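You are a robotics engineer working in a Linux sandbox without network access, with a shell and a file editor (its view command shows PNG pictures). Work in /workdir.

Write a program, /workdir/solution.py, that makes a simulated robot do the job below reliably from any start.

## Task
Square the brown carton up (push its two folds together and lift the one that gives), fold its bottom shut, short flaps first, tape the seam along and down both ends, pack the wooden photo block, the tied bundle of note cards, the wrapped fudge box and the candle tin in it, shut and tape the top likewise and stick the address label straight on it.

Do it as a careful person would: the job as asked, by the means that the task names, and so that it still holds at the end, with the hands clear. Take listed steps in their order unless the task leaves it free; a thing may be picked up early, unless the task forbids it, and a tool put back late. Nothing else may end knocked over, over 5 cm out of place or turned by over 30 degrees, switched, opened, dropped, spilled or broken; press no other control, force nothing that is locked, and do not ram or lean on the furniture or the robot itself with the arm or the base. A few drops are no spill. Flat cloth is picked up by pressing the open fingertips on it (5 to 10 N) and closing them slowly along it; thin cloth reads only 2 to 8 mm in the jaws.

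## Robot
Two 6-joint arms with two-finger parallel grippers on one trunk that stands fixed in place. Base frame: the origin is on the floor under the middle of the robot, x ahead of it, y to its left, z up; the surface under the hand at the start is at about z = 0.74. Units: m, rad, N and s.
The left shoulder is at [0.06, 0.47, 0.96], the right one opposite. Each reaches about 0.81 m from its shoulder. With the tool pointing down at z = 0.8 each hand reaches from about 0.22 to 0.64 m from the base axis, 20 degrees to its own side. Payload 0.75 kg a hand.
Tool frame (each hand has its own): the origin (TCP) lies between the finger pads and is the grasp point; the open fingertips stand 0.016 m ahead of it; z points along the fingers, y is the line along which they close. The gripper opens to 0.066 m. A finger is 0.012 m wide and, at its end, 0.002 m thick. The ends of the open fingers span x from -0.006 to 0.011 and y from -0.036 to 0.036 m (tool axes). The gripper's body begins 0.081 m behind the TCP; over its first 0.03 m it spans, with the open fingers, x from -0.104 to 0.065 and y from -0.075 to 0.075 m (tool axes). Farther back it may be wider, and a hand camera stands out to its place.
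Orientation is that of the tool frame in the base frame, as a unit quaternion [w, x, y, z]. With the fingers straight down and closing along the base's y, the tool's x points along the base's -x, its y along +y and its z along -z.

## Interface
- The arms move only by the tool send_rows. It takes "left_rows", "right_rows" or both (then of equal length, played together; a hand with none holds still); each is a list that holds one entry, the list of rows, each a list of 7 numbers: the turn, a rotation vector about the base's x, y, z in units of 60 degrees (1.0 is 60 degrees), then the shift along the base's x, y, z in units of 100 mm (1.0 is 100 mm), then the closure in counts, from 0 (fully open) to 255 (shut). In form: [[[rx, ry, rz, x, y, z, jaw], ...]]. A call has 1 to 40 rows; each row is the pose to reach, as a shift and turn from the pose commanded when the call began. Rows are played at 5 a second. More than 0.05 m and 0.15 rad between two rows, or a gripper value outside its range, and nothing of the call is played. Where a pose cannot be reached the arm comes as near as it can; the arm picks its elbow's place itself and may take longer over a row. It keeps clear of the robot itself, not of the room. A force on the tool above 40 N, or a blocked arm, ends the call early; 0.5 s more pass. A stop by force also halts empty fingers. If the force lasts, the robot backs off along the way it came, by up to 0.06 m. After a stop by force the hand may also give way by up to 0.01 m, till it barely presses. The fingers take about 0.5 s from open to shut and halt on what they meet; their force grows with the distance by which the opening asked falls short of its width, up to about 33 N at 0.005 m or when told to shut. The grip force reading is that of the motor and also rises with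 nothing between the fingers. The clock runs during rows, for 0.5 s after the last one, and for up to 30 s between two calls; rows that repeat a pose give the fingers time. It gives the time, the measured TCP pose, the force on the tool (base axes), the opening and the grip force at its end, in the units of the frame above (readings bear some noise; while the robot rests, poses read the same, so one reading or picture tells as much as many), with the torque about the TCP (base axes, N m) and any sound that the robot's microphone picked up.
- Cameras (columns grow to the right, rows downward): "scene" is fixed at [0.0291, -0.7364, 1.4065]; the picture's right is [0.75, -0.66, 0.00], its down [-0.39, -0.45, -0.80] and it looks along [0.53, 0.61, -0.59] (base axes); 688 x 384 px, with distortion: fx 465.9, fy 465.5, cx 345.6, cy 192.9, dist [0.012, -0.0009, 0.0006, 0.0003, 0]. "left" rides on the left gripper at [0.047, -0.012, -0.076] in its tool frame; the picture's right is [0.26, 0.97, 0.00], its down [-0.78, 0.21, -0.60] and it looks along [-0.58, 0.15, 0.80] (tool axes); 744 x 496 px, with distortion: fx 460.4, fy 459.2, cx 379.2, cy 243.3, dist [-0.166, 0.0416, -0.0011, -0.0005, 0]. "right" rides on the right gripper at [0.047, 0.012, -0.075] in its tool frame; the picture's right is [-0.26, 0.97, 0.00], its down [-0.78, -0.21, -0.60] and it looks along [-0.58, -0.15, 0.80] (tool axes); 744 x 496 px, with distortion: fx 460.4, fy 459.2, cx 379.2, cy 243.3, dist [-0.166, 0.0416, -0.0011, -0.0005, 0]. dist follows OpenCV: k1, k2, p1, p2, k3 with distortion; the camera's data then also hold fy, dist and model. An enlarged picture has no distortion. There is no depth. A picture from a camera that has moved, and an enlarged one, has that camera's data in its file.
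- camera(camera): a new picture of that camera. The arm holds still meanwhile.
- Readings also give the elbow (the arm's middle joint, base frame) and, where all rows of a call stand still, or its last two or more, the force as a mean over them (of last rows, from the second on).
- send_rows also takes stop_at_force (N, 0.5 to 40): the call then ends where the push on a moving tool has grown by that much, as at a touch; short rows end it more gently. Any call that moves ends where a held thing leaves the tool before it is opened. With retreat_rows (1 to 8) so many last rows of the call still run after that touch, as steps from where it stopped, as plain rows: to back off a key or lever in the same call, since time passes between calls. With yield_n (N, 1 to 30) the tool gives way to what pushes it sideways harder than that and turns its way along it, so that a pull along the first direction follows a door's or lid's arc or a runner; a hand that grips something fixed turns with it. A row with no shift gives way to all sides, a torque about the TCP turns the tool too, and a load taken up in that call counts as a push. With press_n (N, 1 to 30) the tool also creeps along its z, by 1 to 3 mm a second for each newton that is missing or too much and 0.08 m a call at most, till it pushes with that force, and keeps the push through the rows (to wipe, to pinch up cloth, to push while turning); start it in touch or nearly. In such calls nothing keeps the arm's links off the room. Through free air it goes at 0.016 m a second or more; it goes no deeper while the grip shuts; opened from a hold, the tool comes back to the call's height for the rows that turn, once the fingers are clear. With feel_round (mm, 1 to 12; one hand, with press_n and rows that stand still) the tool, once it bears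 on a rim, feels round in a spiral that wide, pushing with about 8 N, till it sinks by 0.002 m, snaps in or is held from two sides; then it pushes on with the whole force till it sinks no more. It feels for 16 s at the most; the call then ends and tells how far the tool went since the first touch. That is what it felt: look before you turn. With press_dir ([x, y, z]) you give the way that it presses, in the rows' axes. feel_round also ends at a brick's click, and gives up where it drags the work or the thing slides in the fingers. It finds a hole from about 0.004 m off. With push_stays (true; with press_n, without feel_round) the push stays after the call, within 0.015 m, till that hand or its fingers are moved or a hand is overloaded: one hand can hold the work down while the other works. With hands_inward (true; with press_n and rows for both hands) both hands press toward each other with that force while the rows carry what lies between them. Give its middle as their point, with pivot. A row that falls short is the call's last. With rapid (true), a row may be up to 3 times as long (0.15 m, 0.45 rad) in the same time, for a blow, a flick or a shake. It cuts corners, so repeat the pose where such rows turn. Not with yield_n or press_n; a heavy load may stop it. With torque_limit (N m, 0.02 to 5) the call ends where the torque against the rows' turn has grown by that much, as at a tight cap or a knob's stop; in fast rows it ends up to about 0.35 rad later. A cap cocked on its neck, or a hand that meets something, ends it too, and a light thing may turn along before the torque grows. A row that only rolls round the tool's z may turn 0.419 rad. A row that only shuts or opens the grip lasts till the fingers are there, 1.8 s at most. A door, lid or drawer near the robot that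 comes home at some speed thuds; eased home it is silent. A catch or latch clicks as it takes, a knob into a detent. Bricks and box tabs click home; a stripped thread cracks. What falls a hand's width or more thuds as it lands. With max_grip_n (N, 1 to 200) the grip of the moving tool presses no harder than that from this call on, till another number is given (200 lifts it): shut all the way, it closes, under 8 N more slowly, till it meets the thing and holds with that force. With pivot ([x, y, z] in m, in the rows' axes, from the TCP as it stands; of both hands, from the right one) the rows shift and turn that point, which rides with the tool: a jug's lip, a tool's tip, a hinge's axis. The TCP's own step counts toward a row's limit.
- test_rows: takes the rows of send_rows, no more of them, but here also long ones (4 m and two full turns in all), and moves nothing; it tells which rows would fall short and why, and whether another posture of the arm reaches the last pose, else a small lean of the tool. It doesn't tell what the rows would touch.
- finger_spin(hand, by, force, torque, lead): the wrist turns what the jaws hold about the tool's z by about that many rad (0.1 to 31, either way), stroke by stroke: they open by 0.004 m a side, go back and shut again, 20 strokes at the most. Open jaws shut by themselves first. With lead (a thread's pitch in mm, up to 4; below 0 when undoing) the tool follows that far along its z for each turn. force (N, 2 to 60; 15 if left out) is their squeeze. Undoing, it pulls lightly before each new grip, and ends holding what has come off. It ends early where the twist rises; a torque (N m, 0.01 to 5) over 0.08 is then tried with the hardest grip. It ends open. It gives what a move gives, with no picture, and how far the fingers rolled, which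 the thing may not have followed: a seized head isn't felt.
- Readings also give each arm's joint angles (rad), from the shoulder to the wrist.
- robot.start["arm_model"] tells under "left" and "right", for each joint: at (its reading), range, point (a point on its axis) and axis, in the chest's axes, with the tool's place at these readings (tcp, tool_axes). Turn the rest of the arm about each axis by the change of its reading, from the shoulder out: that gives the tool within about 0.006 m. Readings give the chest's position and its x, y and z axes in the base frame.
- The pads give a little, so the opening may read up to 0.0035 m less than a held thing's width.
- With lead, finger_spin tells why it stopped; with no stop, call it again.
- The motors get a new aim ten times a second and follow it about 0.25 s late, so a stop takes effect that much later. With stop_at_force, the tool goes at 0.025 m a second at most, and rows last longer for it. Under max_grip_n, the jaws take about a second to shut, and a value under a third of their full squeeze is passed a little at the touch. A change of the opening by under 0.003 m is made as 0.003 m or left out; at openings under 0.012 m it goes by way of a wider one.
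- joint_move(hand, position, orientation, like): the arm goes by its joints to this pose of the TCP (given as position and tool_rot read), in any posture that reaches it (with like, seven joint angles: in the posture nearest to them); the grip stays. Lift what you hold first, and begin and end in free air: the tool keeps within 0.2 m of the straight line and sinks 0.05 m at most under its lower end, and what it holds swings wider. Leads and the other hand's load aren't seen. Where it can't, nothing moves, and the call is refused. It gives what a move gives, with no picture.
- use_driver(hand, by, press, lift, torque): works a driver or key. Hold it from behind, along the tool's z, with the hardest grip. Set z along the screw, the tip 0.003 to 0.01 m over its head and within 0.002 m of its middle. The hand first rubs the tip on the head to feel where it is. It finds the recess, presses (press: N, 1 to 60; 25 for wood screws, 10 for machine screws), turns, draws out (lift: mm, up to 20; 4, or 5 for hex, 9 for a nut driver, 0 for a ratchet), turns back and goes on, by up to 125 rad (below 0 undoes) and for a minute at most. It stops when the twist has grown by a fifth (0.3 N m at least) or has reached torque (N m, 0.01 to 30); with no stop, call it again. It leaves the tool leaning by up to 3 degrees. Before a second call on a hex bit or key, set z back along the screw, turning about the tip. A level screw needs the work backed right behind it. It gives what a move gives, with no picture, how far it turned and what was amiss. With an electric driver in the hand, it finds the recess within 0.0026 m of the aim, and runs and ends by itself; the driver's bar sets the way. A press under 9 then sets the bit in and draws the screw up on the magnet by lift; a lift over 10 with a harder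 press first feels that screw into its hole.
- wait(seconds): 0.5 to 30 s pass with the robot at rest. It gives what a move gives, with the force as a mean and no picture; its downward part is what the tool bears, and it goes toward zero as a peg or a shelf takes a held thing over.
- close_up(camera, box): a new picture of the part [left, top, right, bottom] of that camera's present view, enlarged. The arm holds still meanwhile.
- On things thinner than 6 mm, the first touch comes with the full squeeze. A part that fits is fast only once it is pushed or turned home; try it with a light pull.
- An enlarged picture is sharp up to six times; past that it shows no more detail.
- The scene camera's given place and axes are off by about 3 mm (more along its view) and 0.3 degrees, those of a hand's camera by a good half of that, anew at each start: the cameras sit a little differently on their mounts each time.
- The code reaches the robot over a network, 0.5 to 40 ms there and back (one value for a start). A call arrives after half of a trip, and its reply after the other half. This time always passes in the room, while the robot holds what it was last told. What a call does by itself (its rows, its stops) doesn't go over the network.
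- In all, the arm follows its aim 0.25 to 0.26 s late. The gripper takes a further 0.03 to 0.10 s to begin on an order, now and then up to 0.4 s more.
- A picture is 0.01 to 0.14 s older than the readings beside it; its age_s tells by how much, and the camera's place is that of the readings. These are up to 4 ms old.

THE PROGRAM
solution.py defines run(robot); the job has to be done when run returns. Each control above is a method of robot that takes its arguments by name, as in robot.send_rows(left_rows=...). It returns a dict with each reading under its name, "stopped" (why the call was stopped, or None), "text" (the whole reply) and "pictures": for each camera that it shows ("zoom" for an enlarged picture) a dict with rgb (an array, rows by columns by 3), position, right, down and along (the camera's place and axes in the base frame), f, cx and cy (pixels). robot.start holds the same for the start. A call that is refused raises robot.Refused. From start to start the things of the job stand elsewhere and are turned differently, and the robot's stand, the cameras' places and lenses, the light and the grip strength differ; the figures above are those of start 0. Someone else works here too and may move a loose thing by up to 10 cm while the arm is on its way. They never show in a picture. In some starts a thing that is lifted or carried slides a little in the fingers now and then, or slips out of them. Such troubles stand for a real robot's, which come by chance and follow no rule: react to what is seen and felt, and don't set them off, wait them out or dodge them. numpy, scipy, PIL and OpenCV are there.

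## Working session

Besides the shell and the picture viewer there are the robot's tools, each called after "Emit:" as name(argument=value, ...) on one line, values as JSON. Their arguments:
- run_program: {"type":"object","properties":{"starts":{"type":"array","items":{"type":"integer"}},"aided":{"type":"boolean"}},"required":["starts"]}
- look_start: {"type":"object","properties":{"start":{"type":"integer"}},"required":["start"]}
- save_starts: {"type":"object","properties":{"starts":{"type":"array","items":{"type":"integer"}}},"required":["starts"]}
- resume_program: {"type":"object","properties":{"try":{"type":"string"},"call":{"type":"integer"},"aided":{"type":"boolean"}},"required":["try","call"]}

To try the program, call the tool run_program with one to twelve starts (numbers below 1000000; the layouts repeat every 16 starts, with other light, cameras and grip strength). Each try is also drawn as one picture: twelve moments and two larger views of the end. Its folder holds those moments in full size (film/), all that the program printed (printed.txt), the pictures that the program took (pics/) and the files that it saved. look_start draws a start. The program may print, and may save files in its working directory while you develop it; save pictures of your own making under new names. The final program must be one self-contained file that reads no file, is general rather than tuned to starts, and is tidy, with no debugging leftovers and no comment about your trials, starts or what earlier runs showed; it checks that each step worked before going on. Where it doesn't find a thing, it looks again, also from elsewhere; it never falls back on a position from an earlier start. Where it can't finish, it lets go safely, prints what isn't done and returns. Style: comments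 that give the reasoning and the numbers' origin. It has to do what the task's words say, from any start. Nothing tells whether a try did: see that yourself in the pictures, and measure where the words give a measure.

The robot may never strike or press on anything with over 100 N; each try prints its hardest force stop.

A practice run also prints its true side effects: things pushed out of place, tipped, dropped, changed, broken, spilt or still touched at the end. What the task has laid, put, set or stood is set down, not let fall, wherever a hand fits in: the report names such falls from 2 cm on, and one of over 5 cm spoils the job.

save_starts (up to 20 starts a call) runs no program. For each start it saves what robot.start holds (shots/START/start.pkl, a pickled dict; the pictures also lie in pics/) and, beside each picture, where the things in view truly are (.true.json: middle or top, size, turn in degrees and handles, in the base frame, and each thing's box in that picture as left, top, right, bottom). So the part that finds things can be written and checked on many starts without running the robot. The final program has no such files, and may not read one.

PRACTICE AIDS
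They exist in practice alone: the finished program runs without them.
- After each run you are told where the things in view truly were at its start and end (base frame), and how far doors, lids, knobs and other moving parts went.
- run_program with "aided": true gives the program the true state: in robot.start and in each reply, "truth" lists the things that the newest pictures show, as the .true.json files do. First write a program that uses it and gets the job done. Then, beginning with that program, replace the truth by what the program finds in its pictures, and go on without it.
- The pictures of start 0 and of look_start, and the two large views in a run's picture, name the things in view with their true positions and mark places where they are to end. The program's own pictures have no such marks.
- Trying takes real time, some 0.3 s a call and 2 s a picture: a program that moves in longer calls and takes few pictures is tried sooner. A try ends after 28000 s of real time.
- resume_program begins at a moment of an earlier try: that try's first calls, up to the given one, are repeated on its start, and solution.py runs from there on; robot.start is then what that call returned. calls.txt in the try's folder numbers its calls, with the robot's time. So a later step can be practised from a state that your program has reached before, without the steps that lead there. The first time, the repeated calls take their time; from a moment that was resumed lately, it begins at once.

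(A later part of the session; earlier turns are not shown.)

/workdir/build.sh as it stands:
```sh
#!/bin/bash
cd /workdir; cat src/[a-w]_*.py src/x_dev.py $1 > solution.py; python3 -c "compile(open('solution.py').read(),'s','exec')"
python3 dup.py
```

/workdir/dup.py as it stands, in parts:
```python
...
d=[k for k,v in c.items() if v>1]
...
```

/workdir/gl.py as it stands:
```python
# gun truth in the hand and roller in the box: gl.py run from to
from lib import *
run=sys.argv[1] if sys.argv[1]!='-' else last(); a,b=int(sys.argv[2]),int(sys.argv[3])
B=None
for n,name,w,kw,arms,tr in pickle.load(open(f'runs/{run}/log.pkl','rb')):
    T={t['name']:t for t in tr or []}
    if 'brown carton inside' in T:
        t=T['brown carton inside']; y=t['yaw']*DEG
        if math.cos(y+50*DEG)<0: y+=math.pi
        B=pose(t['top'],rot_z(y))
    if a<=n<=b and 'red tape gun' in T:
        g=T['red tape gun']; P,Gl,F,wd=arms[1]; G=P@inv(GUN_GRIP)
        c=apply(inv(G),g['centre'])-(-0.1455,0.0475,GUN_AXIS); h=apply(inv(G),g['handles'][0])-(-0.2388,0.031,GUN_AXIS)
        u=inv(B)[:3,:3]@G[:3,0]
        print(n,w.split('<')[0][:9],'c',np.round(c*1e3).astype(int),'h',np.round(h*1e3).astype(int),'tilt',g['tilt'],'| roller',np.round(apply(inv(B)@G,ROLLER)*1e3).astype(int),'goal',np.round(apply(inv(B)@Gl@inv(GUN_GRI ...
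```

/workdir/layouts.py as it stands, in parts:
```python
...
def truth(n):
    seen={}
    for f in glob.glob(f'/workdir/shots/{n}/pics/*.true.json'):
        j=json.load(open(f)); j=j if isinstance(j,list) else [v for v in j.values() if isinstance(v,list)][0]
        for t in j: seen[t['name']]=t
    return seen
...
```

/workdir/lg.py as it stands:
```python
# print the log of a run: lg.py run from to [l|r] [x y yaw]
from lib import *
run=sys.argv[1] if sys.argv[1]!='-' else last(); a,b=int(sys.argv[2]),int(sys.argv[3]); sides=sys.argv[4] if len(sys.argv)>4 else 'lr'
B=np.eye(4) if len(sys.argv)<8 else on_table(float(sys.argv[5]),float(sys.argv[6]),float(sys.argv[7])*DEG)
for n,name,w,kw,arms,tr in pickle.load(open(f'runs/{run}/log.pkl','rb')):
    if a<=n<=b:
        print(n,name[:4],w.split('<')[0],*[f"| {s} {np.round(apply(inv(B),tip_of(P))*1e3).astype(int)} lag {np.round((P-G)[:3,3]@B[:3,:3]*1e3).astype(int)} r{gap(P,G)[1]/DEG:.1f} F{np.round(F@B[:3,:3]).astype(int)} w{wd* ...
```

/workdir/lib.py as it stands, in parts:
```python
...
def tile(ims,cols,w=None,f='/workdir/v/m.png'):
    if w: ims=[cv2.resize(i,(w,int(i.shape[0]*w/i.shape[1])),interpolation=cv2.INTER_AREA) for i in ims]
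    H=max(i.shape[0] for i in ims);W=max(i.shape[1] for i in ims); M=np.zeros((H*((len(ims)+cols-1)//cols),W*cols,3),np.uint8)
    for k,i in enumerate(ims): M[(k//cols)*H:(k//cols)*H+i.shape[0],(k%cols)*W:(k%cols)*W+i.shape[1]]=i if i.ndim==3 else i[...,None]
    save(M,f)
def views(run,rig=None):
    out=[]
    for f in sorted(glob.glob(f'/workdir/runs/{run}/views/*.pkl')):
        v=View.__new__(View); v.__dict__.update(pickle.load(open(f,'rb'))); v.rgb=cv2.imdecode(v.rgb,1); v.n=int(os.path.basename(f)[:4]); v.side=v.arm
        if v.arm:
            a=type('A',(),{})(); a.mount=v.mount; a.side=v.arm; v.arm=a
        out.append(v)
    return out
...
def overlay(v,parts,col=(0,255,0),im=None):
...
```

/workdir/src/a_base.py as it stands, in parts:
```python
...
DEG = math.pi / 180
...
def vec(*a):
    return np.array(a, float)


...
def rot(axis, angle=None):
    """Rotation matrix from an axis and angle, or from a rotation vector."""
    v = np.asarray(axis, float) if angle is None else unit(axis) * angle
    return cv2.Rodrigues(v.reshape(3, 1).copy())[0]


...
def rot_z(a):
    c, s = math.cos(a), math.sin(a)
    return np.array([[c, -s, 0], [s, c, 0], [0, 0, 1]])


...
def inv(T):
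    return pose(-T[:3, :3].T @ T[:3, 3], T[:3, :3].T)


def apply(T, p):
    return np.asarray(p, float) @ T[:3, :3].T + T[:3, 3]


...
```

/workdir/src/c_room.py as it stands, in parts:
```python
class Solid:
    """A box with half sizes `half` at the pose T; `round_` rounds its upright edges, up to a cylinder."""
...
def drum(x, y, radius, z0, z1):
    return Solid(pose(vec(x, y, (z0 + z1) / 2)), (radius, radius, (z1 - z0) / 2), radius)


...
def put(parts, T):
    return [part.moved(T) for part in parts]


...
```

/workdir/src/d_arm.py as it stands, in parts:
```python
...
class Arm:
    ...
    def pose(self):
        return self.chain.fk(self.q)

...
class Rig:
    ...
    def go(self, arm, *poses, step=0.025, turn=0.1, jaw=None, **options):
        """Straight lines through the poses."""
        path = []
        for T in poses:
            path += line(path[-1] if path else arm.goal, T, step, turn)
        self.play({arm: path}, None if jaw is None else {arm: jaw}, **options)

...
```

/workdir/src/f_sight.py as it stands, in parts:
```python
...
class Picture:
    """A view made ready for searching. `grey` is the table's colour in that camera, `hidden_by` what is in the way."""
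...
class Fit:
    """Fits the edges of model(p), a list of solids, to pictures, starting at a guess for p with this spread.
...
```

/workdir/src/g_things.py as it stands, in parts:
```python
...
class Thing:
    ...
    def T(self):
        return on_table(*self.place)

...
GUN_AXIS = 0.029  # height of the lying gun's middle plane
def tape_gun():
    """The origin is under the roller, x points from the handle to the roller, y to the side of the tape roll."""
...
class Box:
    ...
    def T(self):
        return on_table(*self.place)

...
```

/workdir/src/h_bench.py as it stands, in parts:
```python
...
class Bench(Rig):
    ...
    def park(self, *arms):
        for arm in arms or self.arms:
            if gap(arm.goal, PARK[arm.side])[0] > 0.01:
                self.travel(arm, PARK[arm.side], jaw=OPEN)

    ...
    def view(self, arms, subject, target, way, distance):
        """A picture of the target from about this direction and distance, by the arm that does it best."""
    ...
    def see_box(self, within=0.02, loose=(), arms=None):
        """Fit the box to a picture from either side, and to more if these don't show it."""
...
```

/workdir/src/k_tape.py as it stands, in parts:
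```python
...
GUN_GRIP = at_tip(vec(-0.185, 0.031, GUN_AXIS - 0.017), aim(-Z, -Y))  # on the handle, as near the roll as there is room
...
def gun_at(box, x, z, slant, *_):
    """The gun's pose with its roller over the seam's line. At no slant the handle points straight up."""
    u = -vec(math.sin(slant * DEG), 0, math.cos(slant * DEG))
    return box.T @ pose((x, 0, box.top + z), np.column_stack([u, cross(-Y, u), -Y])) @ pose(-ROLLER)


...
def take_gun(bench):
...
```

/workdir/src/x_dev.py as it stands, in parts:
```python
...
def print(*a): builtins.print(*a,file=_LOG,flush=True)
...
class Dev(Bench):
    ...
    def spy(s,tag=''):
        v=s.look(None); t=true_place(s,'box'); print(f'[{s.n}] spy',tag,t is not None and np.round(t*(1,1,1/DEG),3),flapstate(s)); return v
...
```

View /workdir/v/m.png

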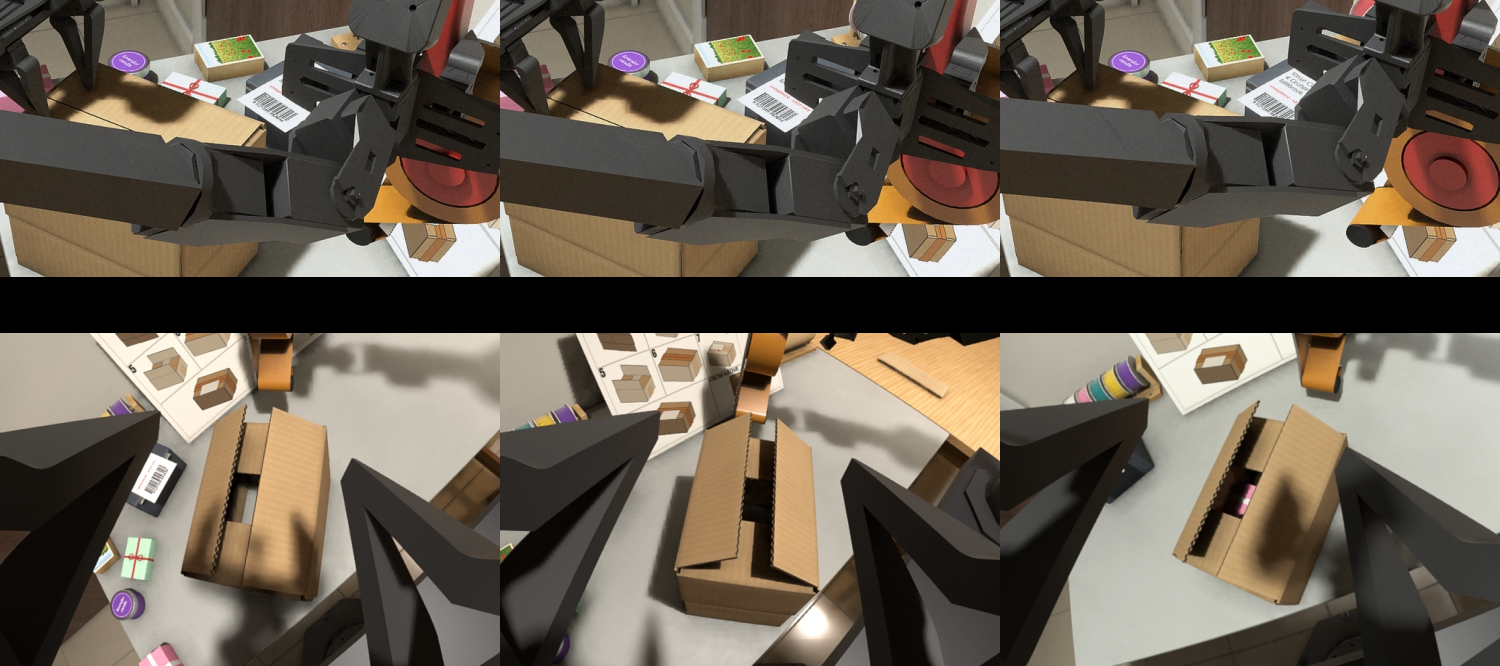

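```bash
cd /workdir && cat > ex/e44.py <<'E'
RESUME=[('082_start44',7),('082_start33',7)]
def main(d,L,R):
    box=d.box; d.park(L)
    take_gun(d); d.see_box(arms=[L])
    for stop in ((0.19,0.03,0),(0.17,0.03,20)):
        G=gun_at(box,*stop); d.go(R,G@R.grasp)
        for way in ((-1,0,0.5),(-1,0.8,0.6),(-1,-0.6,0.6)):
            d.view([L],d.gun,apply(G,(-0.06,0.02,GUN_AXIS)),box.T[:3,:3]@vec(*way),0.3)
        d.spy()
E
./build.sh ex/e44.py
```

```text
unused ['turned']
unused method View on_level
```

Emit:
resume_program(try="082_start44", call=244, aided=true)

```text
start 44: the program ran to its end; ended at 623 s after 14 calls; force stops 0; side effects: none; picture: runs/088_start44/film.png
truly, at the start (base frame, m): brown carton middle [0.434, -0.226, 0.742], turned -107.0 degrees; wooden photo block middle [0.323, 0.01, 0.752], turned -93.0 degrees; brown carton inside top [0.394, -0.214, 0.813], turned -107.0 degrees; tied bundle of note cards middle [0.292, -0.101, 0.75], turned 173.0 degrees; wrapped fudge box middle [0.458, -0.004, 0.757], turned -145.0 degrees; candle tin middle [0.374, 0.105, 0.757], turned -63.0 degrees; address label middle [0.592, 0.036, 0.815], turned -67.0 degrees; brown carton back wall middle [0.394, -0.36, 0.751], turned to 178.0 degrees (shut 90.0, open 0.0); brown carton right wall middle [0.385, -0.389, 0.744], turned to 2.0 degrees (shut 90.0, open 0.0); brown carton back bottom flap middle [0.314, -0.336, 0.751], turned to 0.0 degrees (shut 90.0, open 0.0); brown carton right bottom flap middle [0.309, -0.366, 0.744], turned to -0.0 degrees (shut 90.0, open 0.0); brown carton back top flap middle [0.474, -0.384, 0.751], turned to 0.0 degrees (shut 90.0, open 0.0); brown carton right top flap middle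 [0.462, -0.411, 0.744], turned to -0.0 degrees (shut 90.0, open 0.0); brown carton front bottom flap middle [0.354, -0.202, 0.742], turned to 0.0 degrees (shut 90.0, open 0.0); brown carton left wall middle [0.443, -0.197, 0.748], turned to 2.0 degrees (shut 90.0, open 0.0); brown carton front top flap middle [0.514, -0.25, 0.742], turned to 0.0 degrees (shut 90.0, open 0.0)
truly, at the end (base frame, m): brown carton middle [0.315, -0.124, 0.859], turned -49.0 degrees; wooden photo block middle [0.573, 0.211, 0.752], turned 90.0 degrees; brown carton inside top [0.369, -0.077, 0.901], turned -49.0 degrees; tied bundle of note cards middle [0.502, 0.15, 0.75], turned -135.0 degrees; wrapped fudge box middle [0.311, 0.213, 0.757], turned -90.0 degrees; candle tin middle [0.442, 0.21, 0.757], turned -64.0 degrees; address label middle [0.592, 0.036, 0.815], turned -67.0 degrees; brown carton right bottom flap middle [0.415, -0.128, 0.904], turned to 88.2 degrees (shut 90.0, open 0.0); brown carton right wall middle [0.438, -0.155, 0.859], turned to 88.2 degrees (shut 90.0, open 0.0); brown carton back bottom flap middle [0.405, -0.051, 0.929], turned to 52.1 degrees (shut 90.0, open 0.0); brown carton front bottom flap middle [0.336, -0.105, 0.929], turned to 52.2 degrees (shut 90.0, open 0.0); carton leaflet middle [0.724, -0.266, 0.873], turned -90.0 degrees; red tape gun middle [0.45, -0.342, 0.767], turned 83.0 degrees; brown carton right top flap middle [0.437, -0.155, 0.779], turned to 0.1 degrees (shut 90.0, open 0.0); brown carton back wall middle [0.426, -0.033, 0.859], turned to 91.8 degrees (shut 90.0, open 0.0); brown carton left bottom flap middle [0.326, -0.029, 0.904], turned to 88.5 degrees (shut 90.0, open 0.0)
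truly, parts that move: brown carton back wall turns from 90 (shut) to 0 (open) degrees: 178 at the start, 91.8 to 178 on the way, 91.8 at the end; brown carton right wall turns from 90 (shut) to 0 (open) degrees: 2 at the start, 2 to 88.2 on the way, 88.2 at the end; brown carton back bottom flap turns from 90 (shut) to 0 (open) degrees: 0 at the start, 0 to 52.2 on the way, 52.1 at the end; brown carton right bottom flap turns from 90 (shut) to 0 (open) degrees: -0 at the start, -0 to 88.2 on the way, 88.2 at the end; brown carton back top flap turns from 90 (shut) to 0 (open) degrees: 0 at the start, 0 to 0 on the way, 0 at the end; brown carton right top flap turns from 90 (shut) to 0 (open) degrees: -0 at the start, -0 to 0.1 on the way, 0.1 at the end; brown carton front bottom flap turns from 90 (shut) to 0 (open) degrees: 0 at the start, 0 to 52.2 on the way, 52.2 at the end; brown carton left wall turns from 90 (shut) to 0 (open) degrees: 2 at the start, 2 to 88.2 on the way, 88.2 at the end
```

```bash
cd /workdir && export OMP_NUM_THREADS=1 OPENBLAS_NUM_THREADS=1 && cat runs/088_start44/out.txt | cut -c1-200; python - <<'E'
from lib import *
vs=[v for v in views('088_start44') if v.side=='left'][2:]
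g=tape_gun()
tile([overlay(v,put(g.parts,v.poses[1]@inv(GUN_GRIP))) for v in vs],3,w=620)
E
```

```text
[248]   saw tape gun [ 0.647 -0.637  4.994] sup 0.93 col 2.61 err [2.9 0.9] -0.0 @confirm<take_gun<main
[255]   right holds tape gun w=0.0255
[258] ! ['stopped in row 24 (right hand): the held thing left the tool; the commanded pose is now the measured one'] @ move_gun<take_gun
[258] FAILED Failed('a move ended early: stopped in row 24 (right hand): the held thing left the tool; the commanded pose is now the measured one') ['take_gun:2090', 'move_gun:2098', 'play:518', 'checTraceback (most recent call last):
  File "<stdin>", line 4, in <module>
  File "/workdir/lib.py", line 13, in tile
    H=max(i.shape[0] for i in ims);W=max(i.shape[1] for i in ims); M=np.zeros((H*((len(ims)+cols-1)//cols),W*cols,3),np.uint8)
ValueError: max() iterable argument is empty
```

View /workdir/v/m.png

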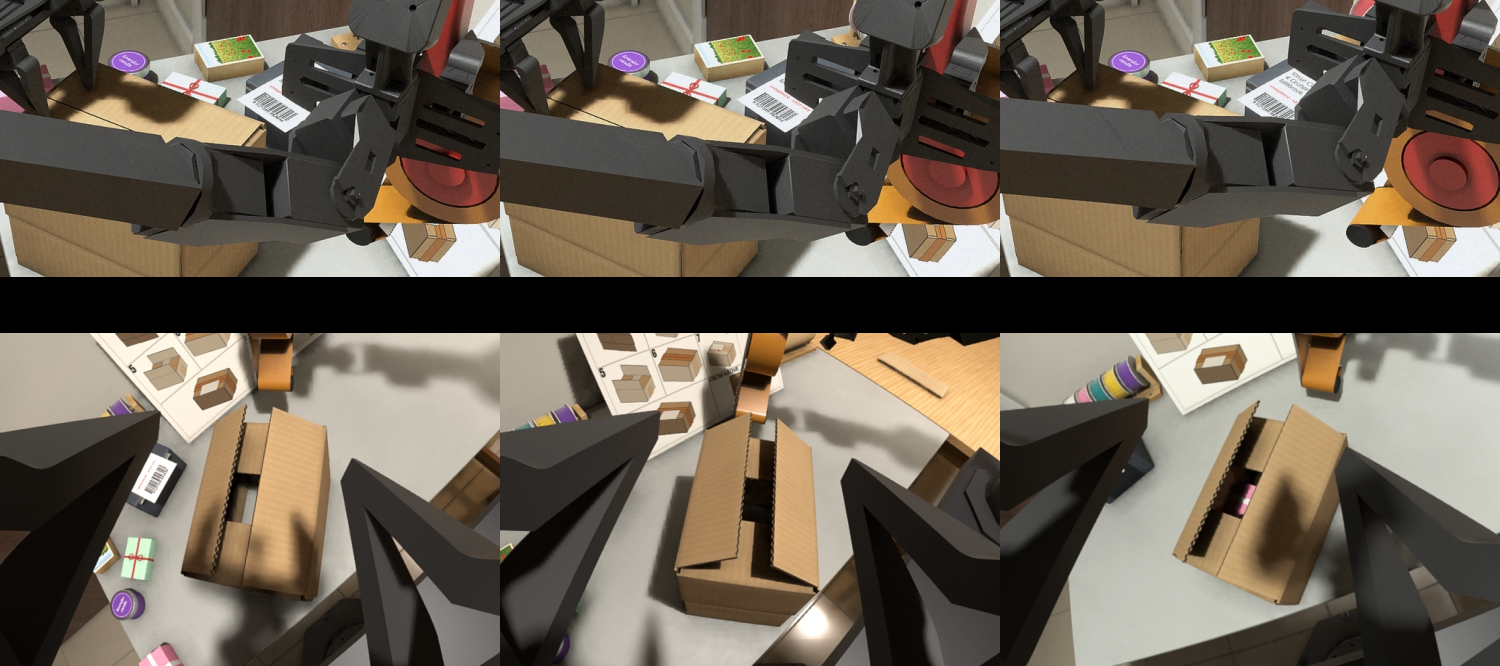

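```bash
cd /workdir && export OMP_NUM_THREADS=1 OPENBLAS_NUM_THREADS=1 && python gl.py 088_start44 254 260; python lg.py 088_start44 254 260 r; python lg.py 087_start44 255 258 r; tail -5 runs/088_start44/calls.txt; ls runs/088_start44/film; python - <<'E'
from lib import *
fs=sorted(glob.glob('runs/088_start44/film/*.png'))
tile([np.array(Image.open(f).convert('RGB'))[:, 150:] for f in fs[6:12]],3,w=480)
E
```

```text
254 take_gun c [-3 -1  4] h [-3 -2  0] tilt 0 | roller [ 603 -157 -126] goal [ 603 -157 -125] sl -90 box [370 -78] -49
255 take_gun c [-3 -2  4] h [-3 -3  1] tilt 2 | roller [ 603 -158 -126] goal [ 603 -157 -125] sl -90 box [370 -78] -49
256 move_gun c [1 5 4] h [1 7 4] tilt 6 | roller [ 401 -115 -121] goal [ 398 -118 -125] sl 92 box [370 -78] -49
257 move_gun c [6 8 0] h [5 9 0] tilt 63 | roller [ 321 -243 -141] goal [ 321 -245 -141] sl 24 box [370 -78] -49
258 move_gun c [251   0 125] h [349  65 208] tilt 176 | roller [204  10 -27] goal [204   7 -32] sl -0 box [369 -77] -49
254 send take_gun | r [ 460 -626  752] lag [0 0 0] r0.2 F[1 0 3] w66
255 send take_gun | r [ 460 -626  752] lag [0 0 0] r0.4 F[-2  1 10] w26
256 send move_gun | r [ 420 -594  755] lag [4 0 3] r0.9 F[5 0 0] w23
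257 send move_gun | r [ 382 -584  917] lag [ 0  0 -1] r0.5 F[ 4  0 -4] w22
258 send move_gun | r [ 542 -238 1060] lag [0 1 6] r0.9 F[0 0 1] w0
255 send take_gun | r [ 460 -626  752] lag [0 0 0] r0.3 F[-1  1 10] w26
256 send move_gun | r [ 420 -594  755] lag [3 0 2] r0.8 F[5 0 0] w23
257 send move_gun | r [ 382 -584  917] lag [-1  0  0] r0.4 F[ 2  0 -4] w22
258 send move_gun | r [ 542 -239 1051] lag [ 0 -1 -2] r0.4 F[-5  0 -3] w22
254 610.2 s send_rows
255 611.3 s send_rows
256 613.2 s send_rows
257 617.3 s send_rows
258 623.3 s send_rows
00_565s.png
01_565s.png
02_570s.png
03_570s.png
04_570s.png
05_570s.png
06_601s.png
07_601s.png
08_601s.png
09_601s.png
10_623s.png
11_623s.png
```

View /workdir/v/m.png

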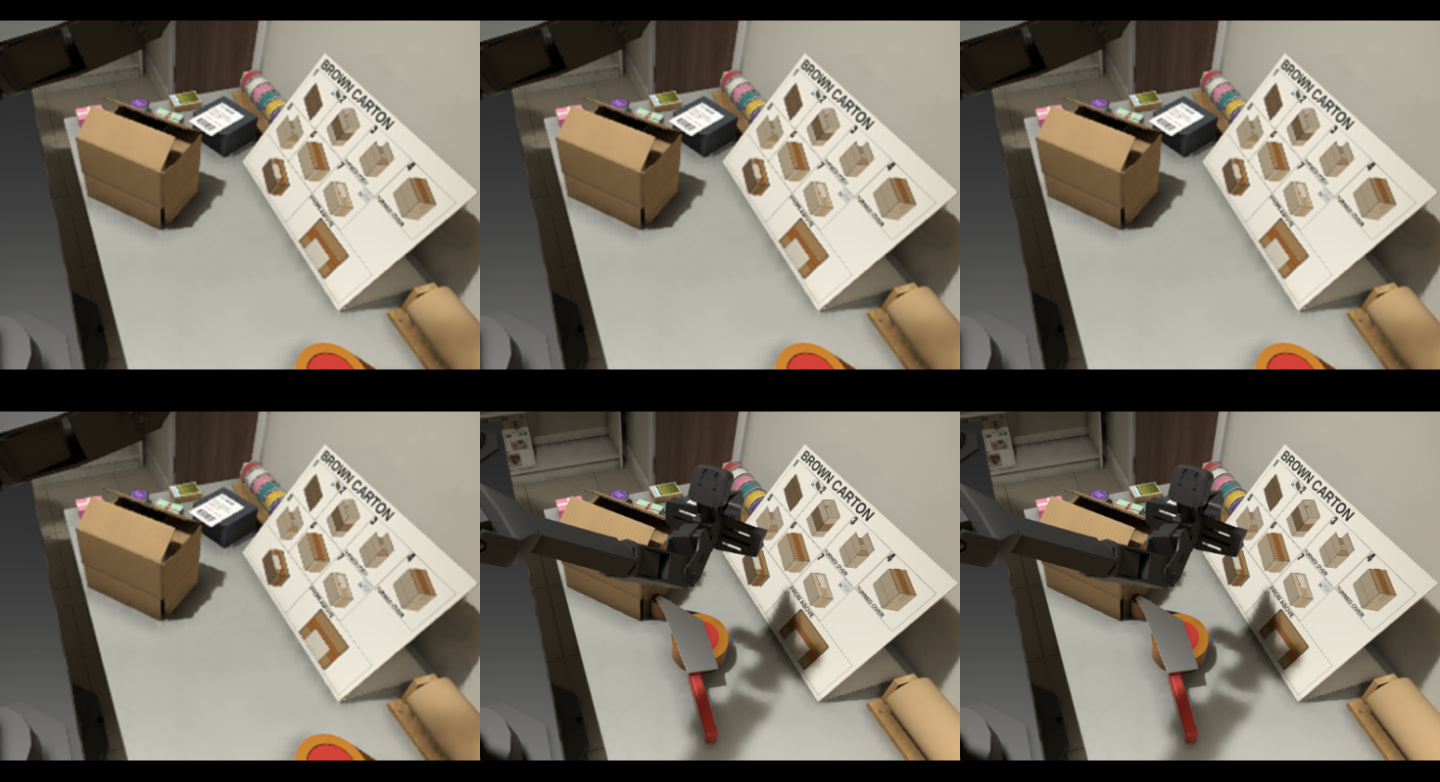

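Emit:
resume_program(try="082_start44", call=244, aided=true)

```text
start 44: the program ran to its end; ended at 713 s after 47 calls; force stops 0; side effects: parcel gun is still touched; picture: runs/089_start44/film.png
truly, at the start (base frame, m): brown carton middle [0.434, -0.226, 0.742], turned -107.0 degrees; wooden photo block middle [0.323, 0.01, 0.752], turned -93.0 degrees; brown carton inside top [0.394, -0.214, 0.813], turned -107.0 degrees; tied bundle of note cards middle [0.292, -0.101, 0.75], turned 173.0 degrees; wrapped fudge box middle [0.458, -0.004, 0.757], turned -145.0 degrees; candle tin middle [0.374, 0.105, 0.757], turned -63.0 degrees; address label middle [0.592, 0.036, 0.815], turned -67.0 degrees; brown carton back wall middle [0.394, -0.36, 0.751], turned to 178.0 degrees (shut 90.0, open 0.0); brown carton right wall middle [0.385, -0.389, 0.744], turned to 2.0 degrees (shut 90.0, open 0.0); brown carton back bottom flap middle [0.314, -0.336, 0.751], turned to 0.0 degrees (shut 90.0, open 0.0); brown carton right bottom flap middle [0.309, -0.366, 0.744], turned to -0.0 degrees (shut 90.0, open 0.0); brown carton back top flap middle [0.474, -0.384, 0.751], turned to 0.0 degrees (shut 90.0, open 0.0); brown carton right top flap middle [0.462, -0.411, 0.744], turned to -0.0 degrees (shut 90.0, open 0.0); brown carton front bottom flap middle [0.354, -0.202, 0.742], turned to 0.0 degrees (shut 90.0, open 0.0); brown carton left wall middle [0.443, -0.197, 0.748], turned to 2.0 degrees (shut 90.0, open 0.0); brown carton front top flap middle [0.514, -0.25, 0.742], turned to 0.0 degrees (shut 90.0, open 0.0)
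truly, at the end (base frame, m): brown carton middle [0.316, -0.125, 0.859], turned -49.0 degrees; wooden photo block middle [0.573, 0.211, 0.752], turned 90.0 degrees; tied bundle of note cards middle [0.502, 0.15, 0.75], turned -135.0 degrees; candle tin middle [0.442, 0.21, 0.757], turned -64.0 degrees; address label middle [0.592, 0.036, 0.815], turned -67.0 degrees; red tape gun middle [0.549, -0.271, 1.05], turned 121.0 degrees; brown carton front bottom flap middle [0.337, -0.106, 0.929], turned to 52.2 degrees (shut 90.0, open 0.0); brown carton right bottom flap middle [0.416, -0.128, 0.904], turned to 88.2 degrees (shut 90.0, open 0.0); brown carton back bottom flap middle [0.405, -0.052, 0.929], turned to 52.2 degrees (shut 90.0, open 0.0); brown carton left bottom flap middle [0.327, -0.03, 0.904], turned to 88.5 degrees (shut 90.0, open 0.0); brown carton right wall middle [0.438, -0.156, 0.859], turned to 88.2 degrees (shut 90.0, open 0.0); brown carton back wall middle [0.427, -0.034, 0.859], turned to 91.8 degrees (shut 90.0, open 0.0); brown carton front top flap middle [0.316, -0.125, 0.775], turned to 0.4 degrees (shut 90.0, open 0.0); carton leaflet middle [0.724, -0.266, 0.873], turned -90.0 degrees; brown carton right top flap middle [0.438, -0.156, 0.779], turned to -0.0 degrees (shut 90.0, open 0.0)
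truly, parts that move: brown carton back wall turns from 90 (shut) to 0 (open) degrees: 178 at the start, 91.8 to 178 on the way, 91.8 at the end; brown carton right wall turns from 90 (shut) to 0 (open) degrees: 2 at the start, 2 to 88.2 on the way, 88.2 at the end; brown carton back bottom flap turns from 90 (shut) to 0 (open) degrees: 0 at the start, 0 to 52.2 on the way, 52.2 at the end; brown carton right bottom flap turns from 90 (shut) to 0 (open) degrees: -0 at the start, -0 to 88.2 on the way, 88.2 at the end; brown carton back top flap turns from 90 (shut) to 0 (open) degrees: 0 at the start, 0 to 0 on the way, 0 at the end; brown carton right top flap turns from 90 (shut) to 0 (open) degrees: -0 at the start, -0 to -0 on the way, -0 at the end; brown carton front bottom flap turns from 90 (shut) to 0 (open) degrees: 0 at the start, 0 to 52.2 on the way, 52.2 at the end; brown carton left wall turns from 90 (shut) to 0 (open) degrees: 2 at the start, 2 to 88.2 on the way, 88.2 at the end
```

```bash
cd /workdir && export OMP_NUM_THREADS=1 OPENBLAS_NUM_THREADS=1 && cat runs/089_start44/out.txt | cut -c1-200; python - <<'E'
from lib import *
vs=[v for v in views('089_start44') if v.side=='left'][2:]
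g=tape_gun()
tile([overlay(v,put(g.parts,v.poses[1]@inv(GUN_GRIP))) for v in vs],3,w=620)
E
```

```text
[248]   saw tape gun [ 0.647 -0.636  5.521] sup 0.93 col 2.61 err [2.7 1.7] 0.5 @confirm<take_gun<main
[255]   right holds tape gun w=0.0248
[263]   saw box [ 0.374 -0.074] [-48.  88.  88.  91.  53.  53.] sup 0.93 err [4.  3.7] 0.6 | bb=52 fb=52 lb=88 lw=88 rb=88 @find<see_box<main
[277] spy  [  0.37   -0.078 -49.   ] bb=52 fb=52 lb=88 lw=88 rb=88
[291] spy  [  0.37   -0.078 -49.   ] bb=52 fb=52 lb=88 lw=88 rb=88
END
```

View /workdir/v/m.png

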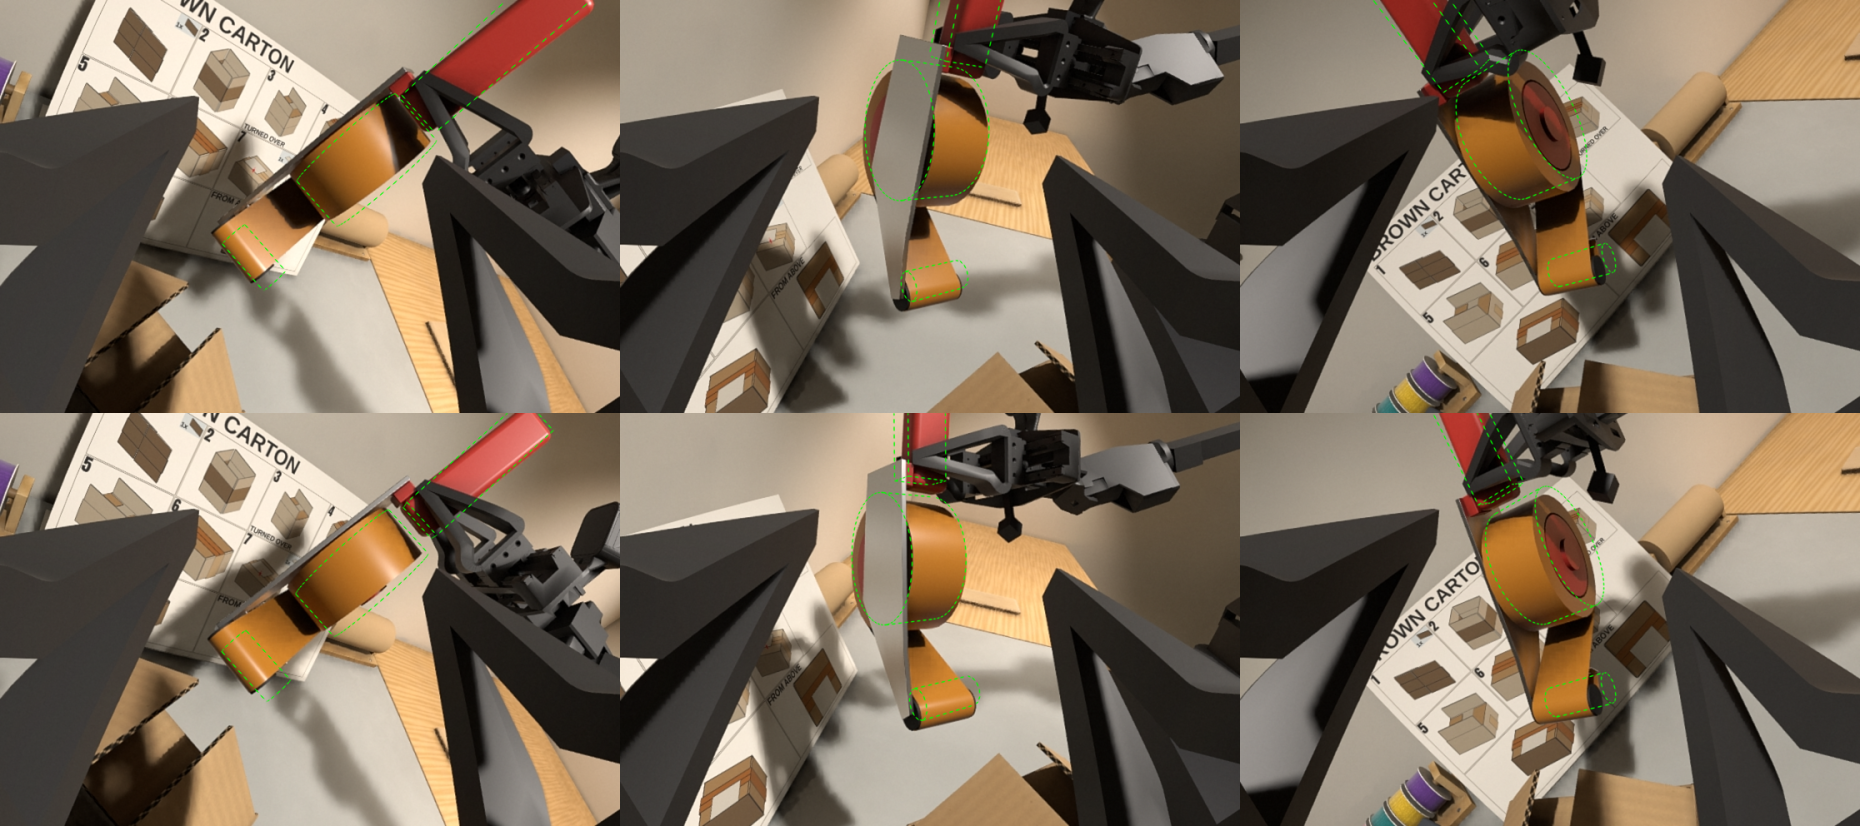

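```bash
cd /workdir && export OMP_NUM_THREADS=1 OPENBLAS_NUM_THREADS=1 && cat > t4.py <<'E'
from lib import *
vs=[v for v in views('089_start44') if v.side=='left'][2:]
g=tape_gun(); grip=GUN_GRIP[:3,3]
def hang(G,p): return G@pose(grip+p[:3],rot(p[3:6]))@pose(-grip)
def parts(s):
    r,x1,y1,x0,y0=s
    a,b=vec(x0,y0,GUN_AXIS),vec(x1,y1,GUN_AXIS)
    web=Solid(pose((a+b)/2,rot_z(math.atan2(*(b-a)[1::-1]))),(np.linalg.norm(b-a)/2,0.0002,0.024))
    return g.parts[:2]+[drum(0,0,r,0.005,0.053),web]
out=[]
for grp in (vs[:3],vs[3:]):
    ps=[Picture(v,v.grey) for v in grp]; G=grp[0].poses[1]@inv(GUN_GRIP)
    t0=time.time()
    fits=[Fit(ps,lambda p:put(parts(p[6:]),hang(G,p)),[dx,0,0,0,ry*DEG,0,0.014,-0.06,0.03,-0.008,-0.011],[0.015,0.003,0.005,0.04,0.1,0.04,0.002,0.002,0.01,0.002,0.004]) for dx in (0.006,) for ry in (0,4)]
    f=max(fits,key=lambda f:f.support); print(np.round(f.p*1e3,1),[round(f.support,2) for f in fits],time.time()-t0)
    t=grp[0].truth.get('red tape gun'); H=hang(G,f.p)
    print('centre',apply(H,(-0.1455,0.0475,GUN_AXIS))-t['centre'],'handle',apply(H,(-0.2388,0.031,GUN_AXIS))-t['handles'][0])
    out+=[overlay(v,put(parts(f.p[6:]),H))[:400,150:650] for v in grp]
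tile(out,3)
E
python t4.py
```

```text
[ -1.1  -5.4  -1.3   0.7  57.6  -5.7  11.1 -56.5  37.4  -7.6  -6.3] [np.float64(0.72), np.float64(0.74)] 0.39901232719421387
centre [0.001  0.0093 0.0092] handle [0.002  0.0096 0.0086]
[  3.3  -3.9  -2.2  -9.   55.5 -21.6  10.7 -53.9  49.5  -6.4  -9.9] [np.float64(0.75), np.float64(0.79)] 0.4072294235229492
centre [0.0038 0.0081 0.0054] handle [0.0055 0.0072 0.0052]
```

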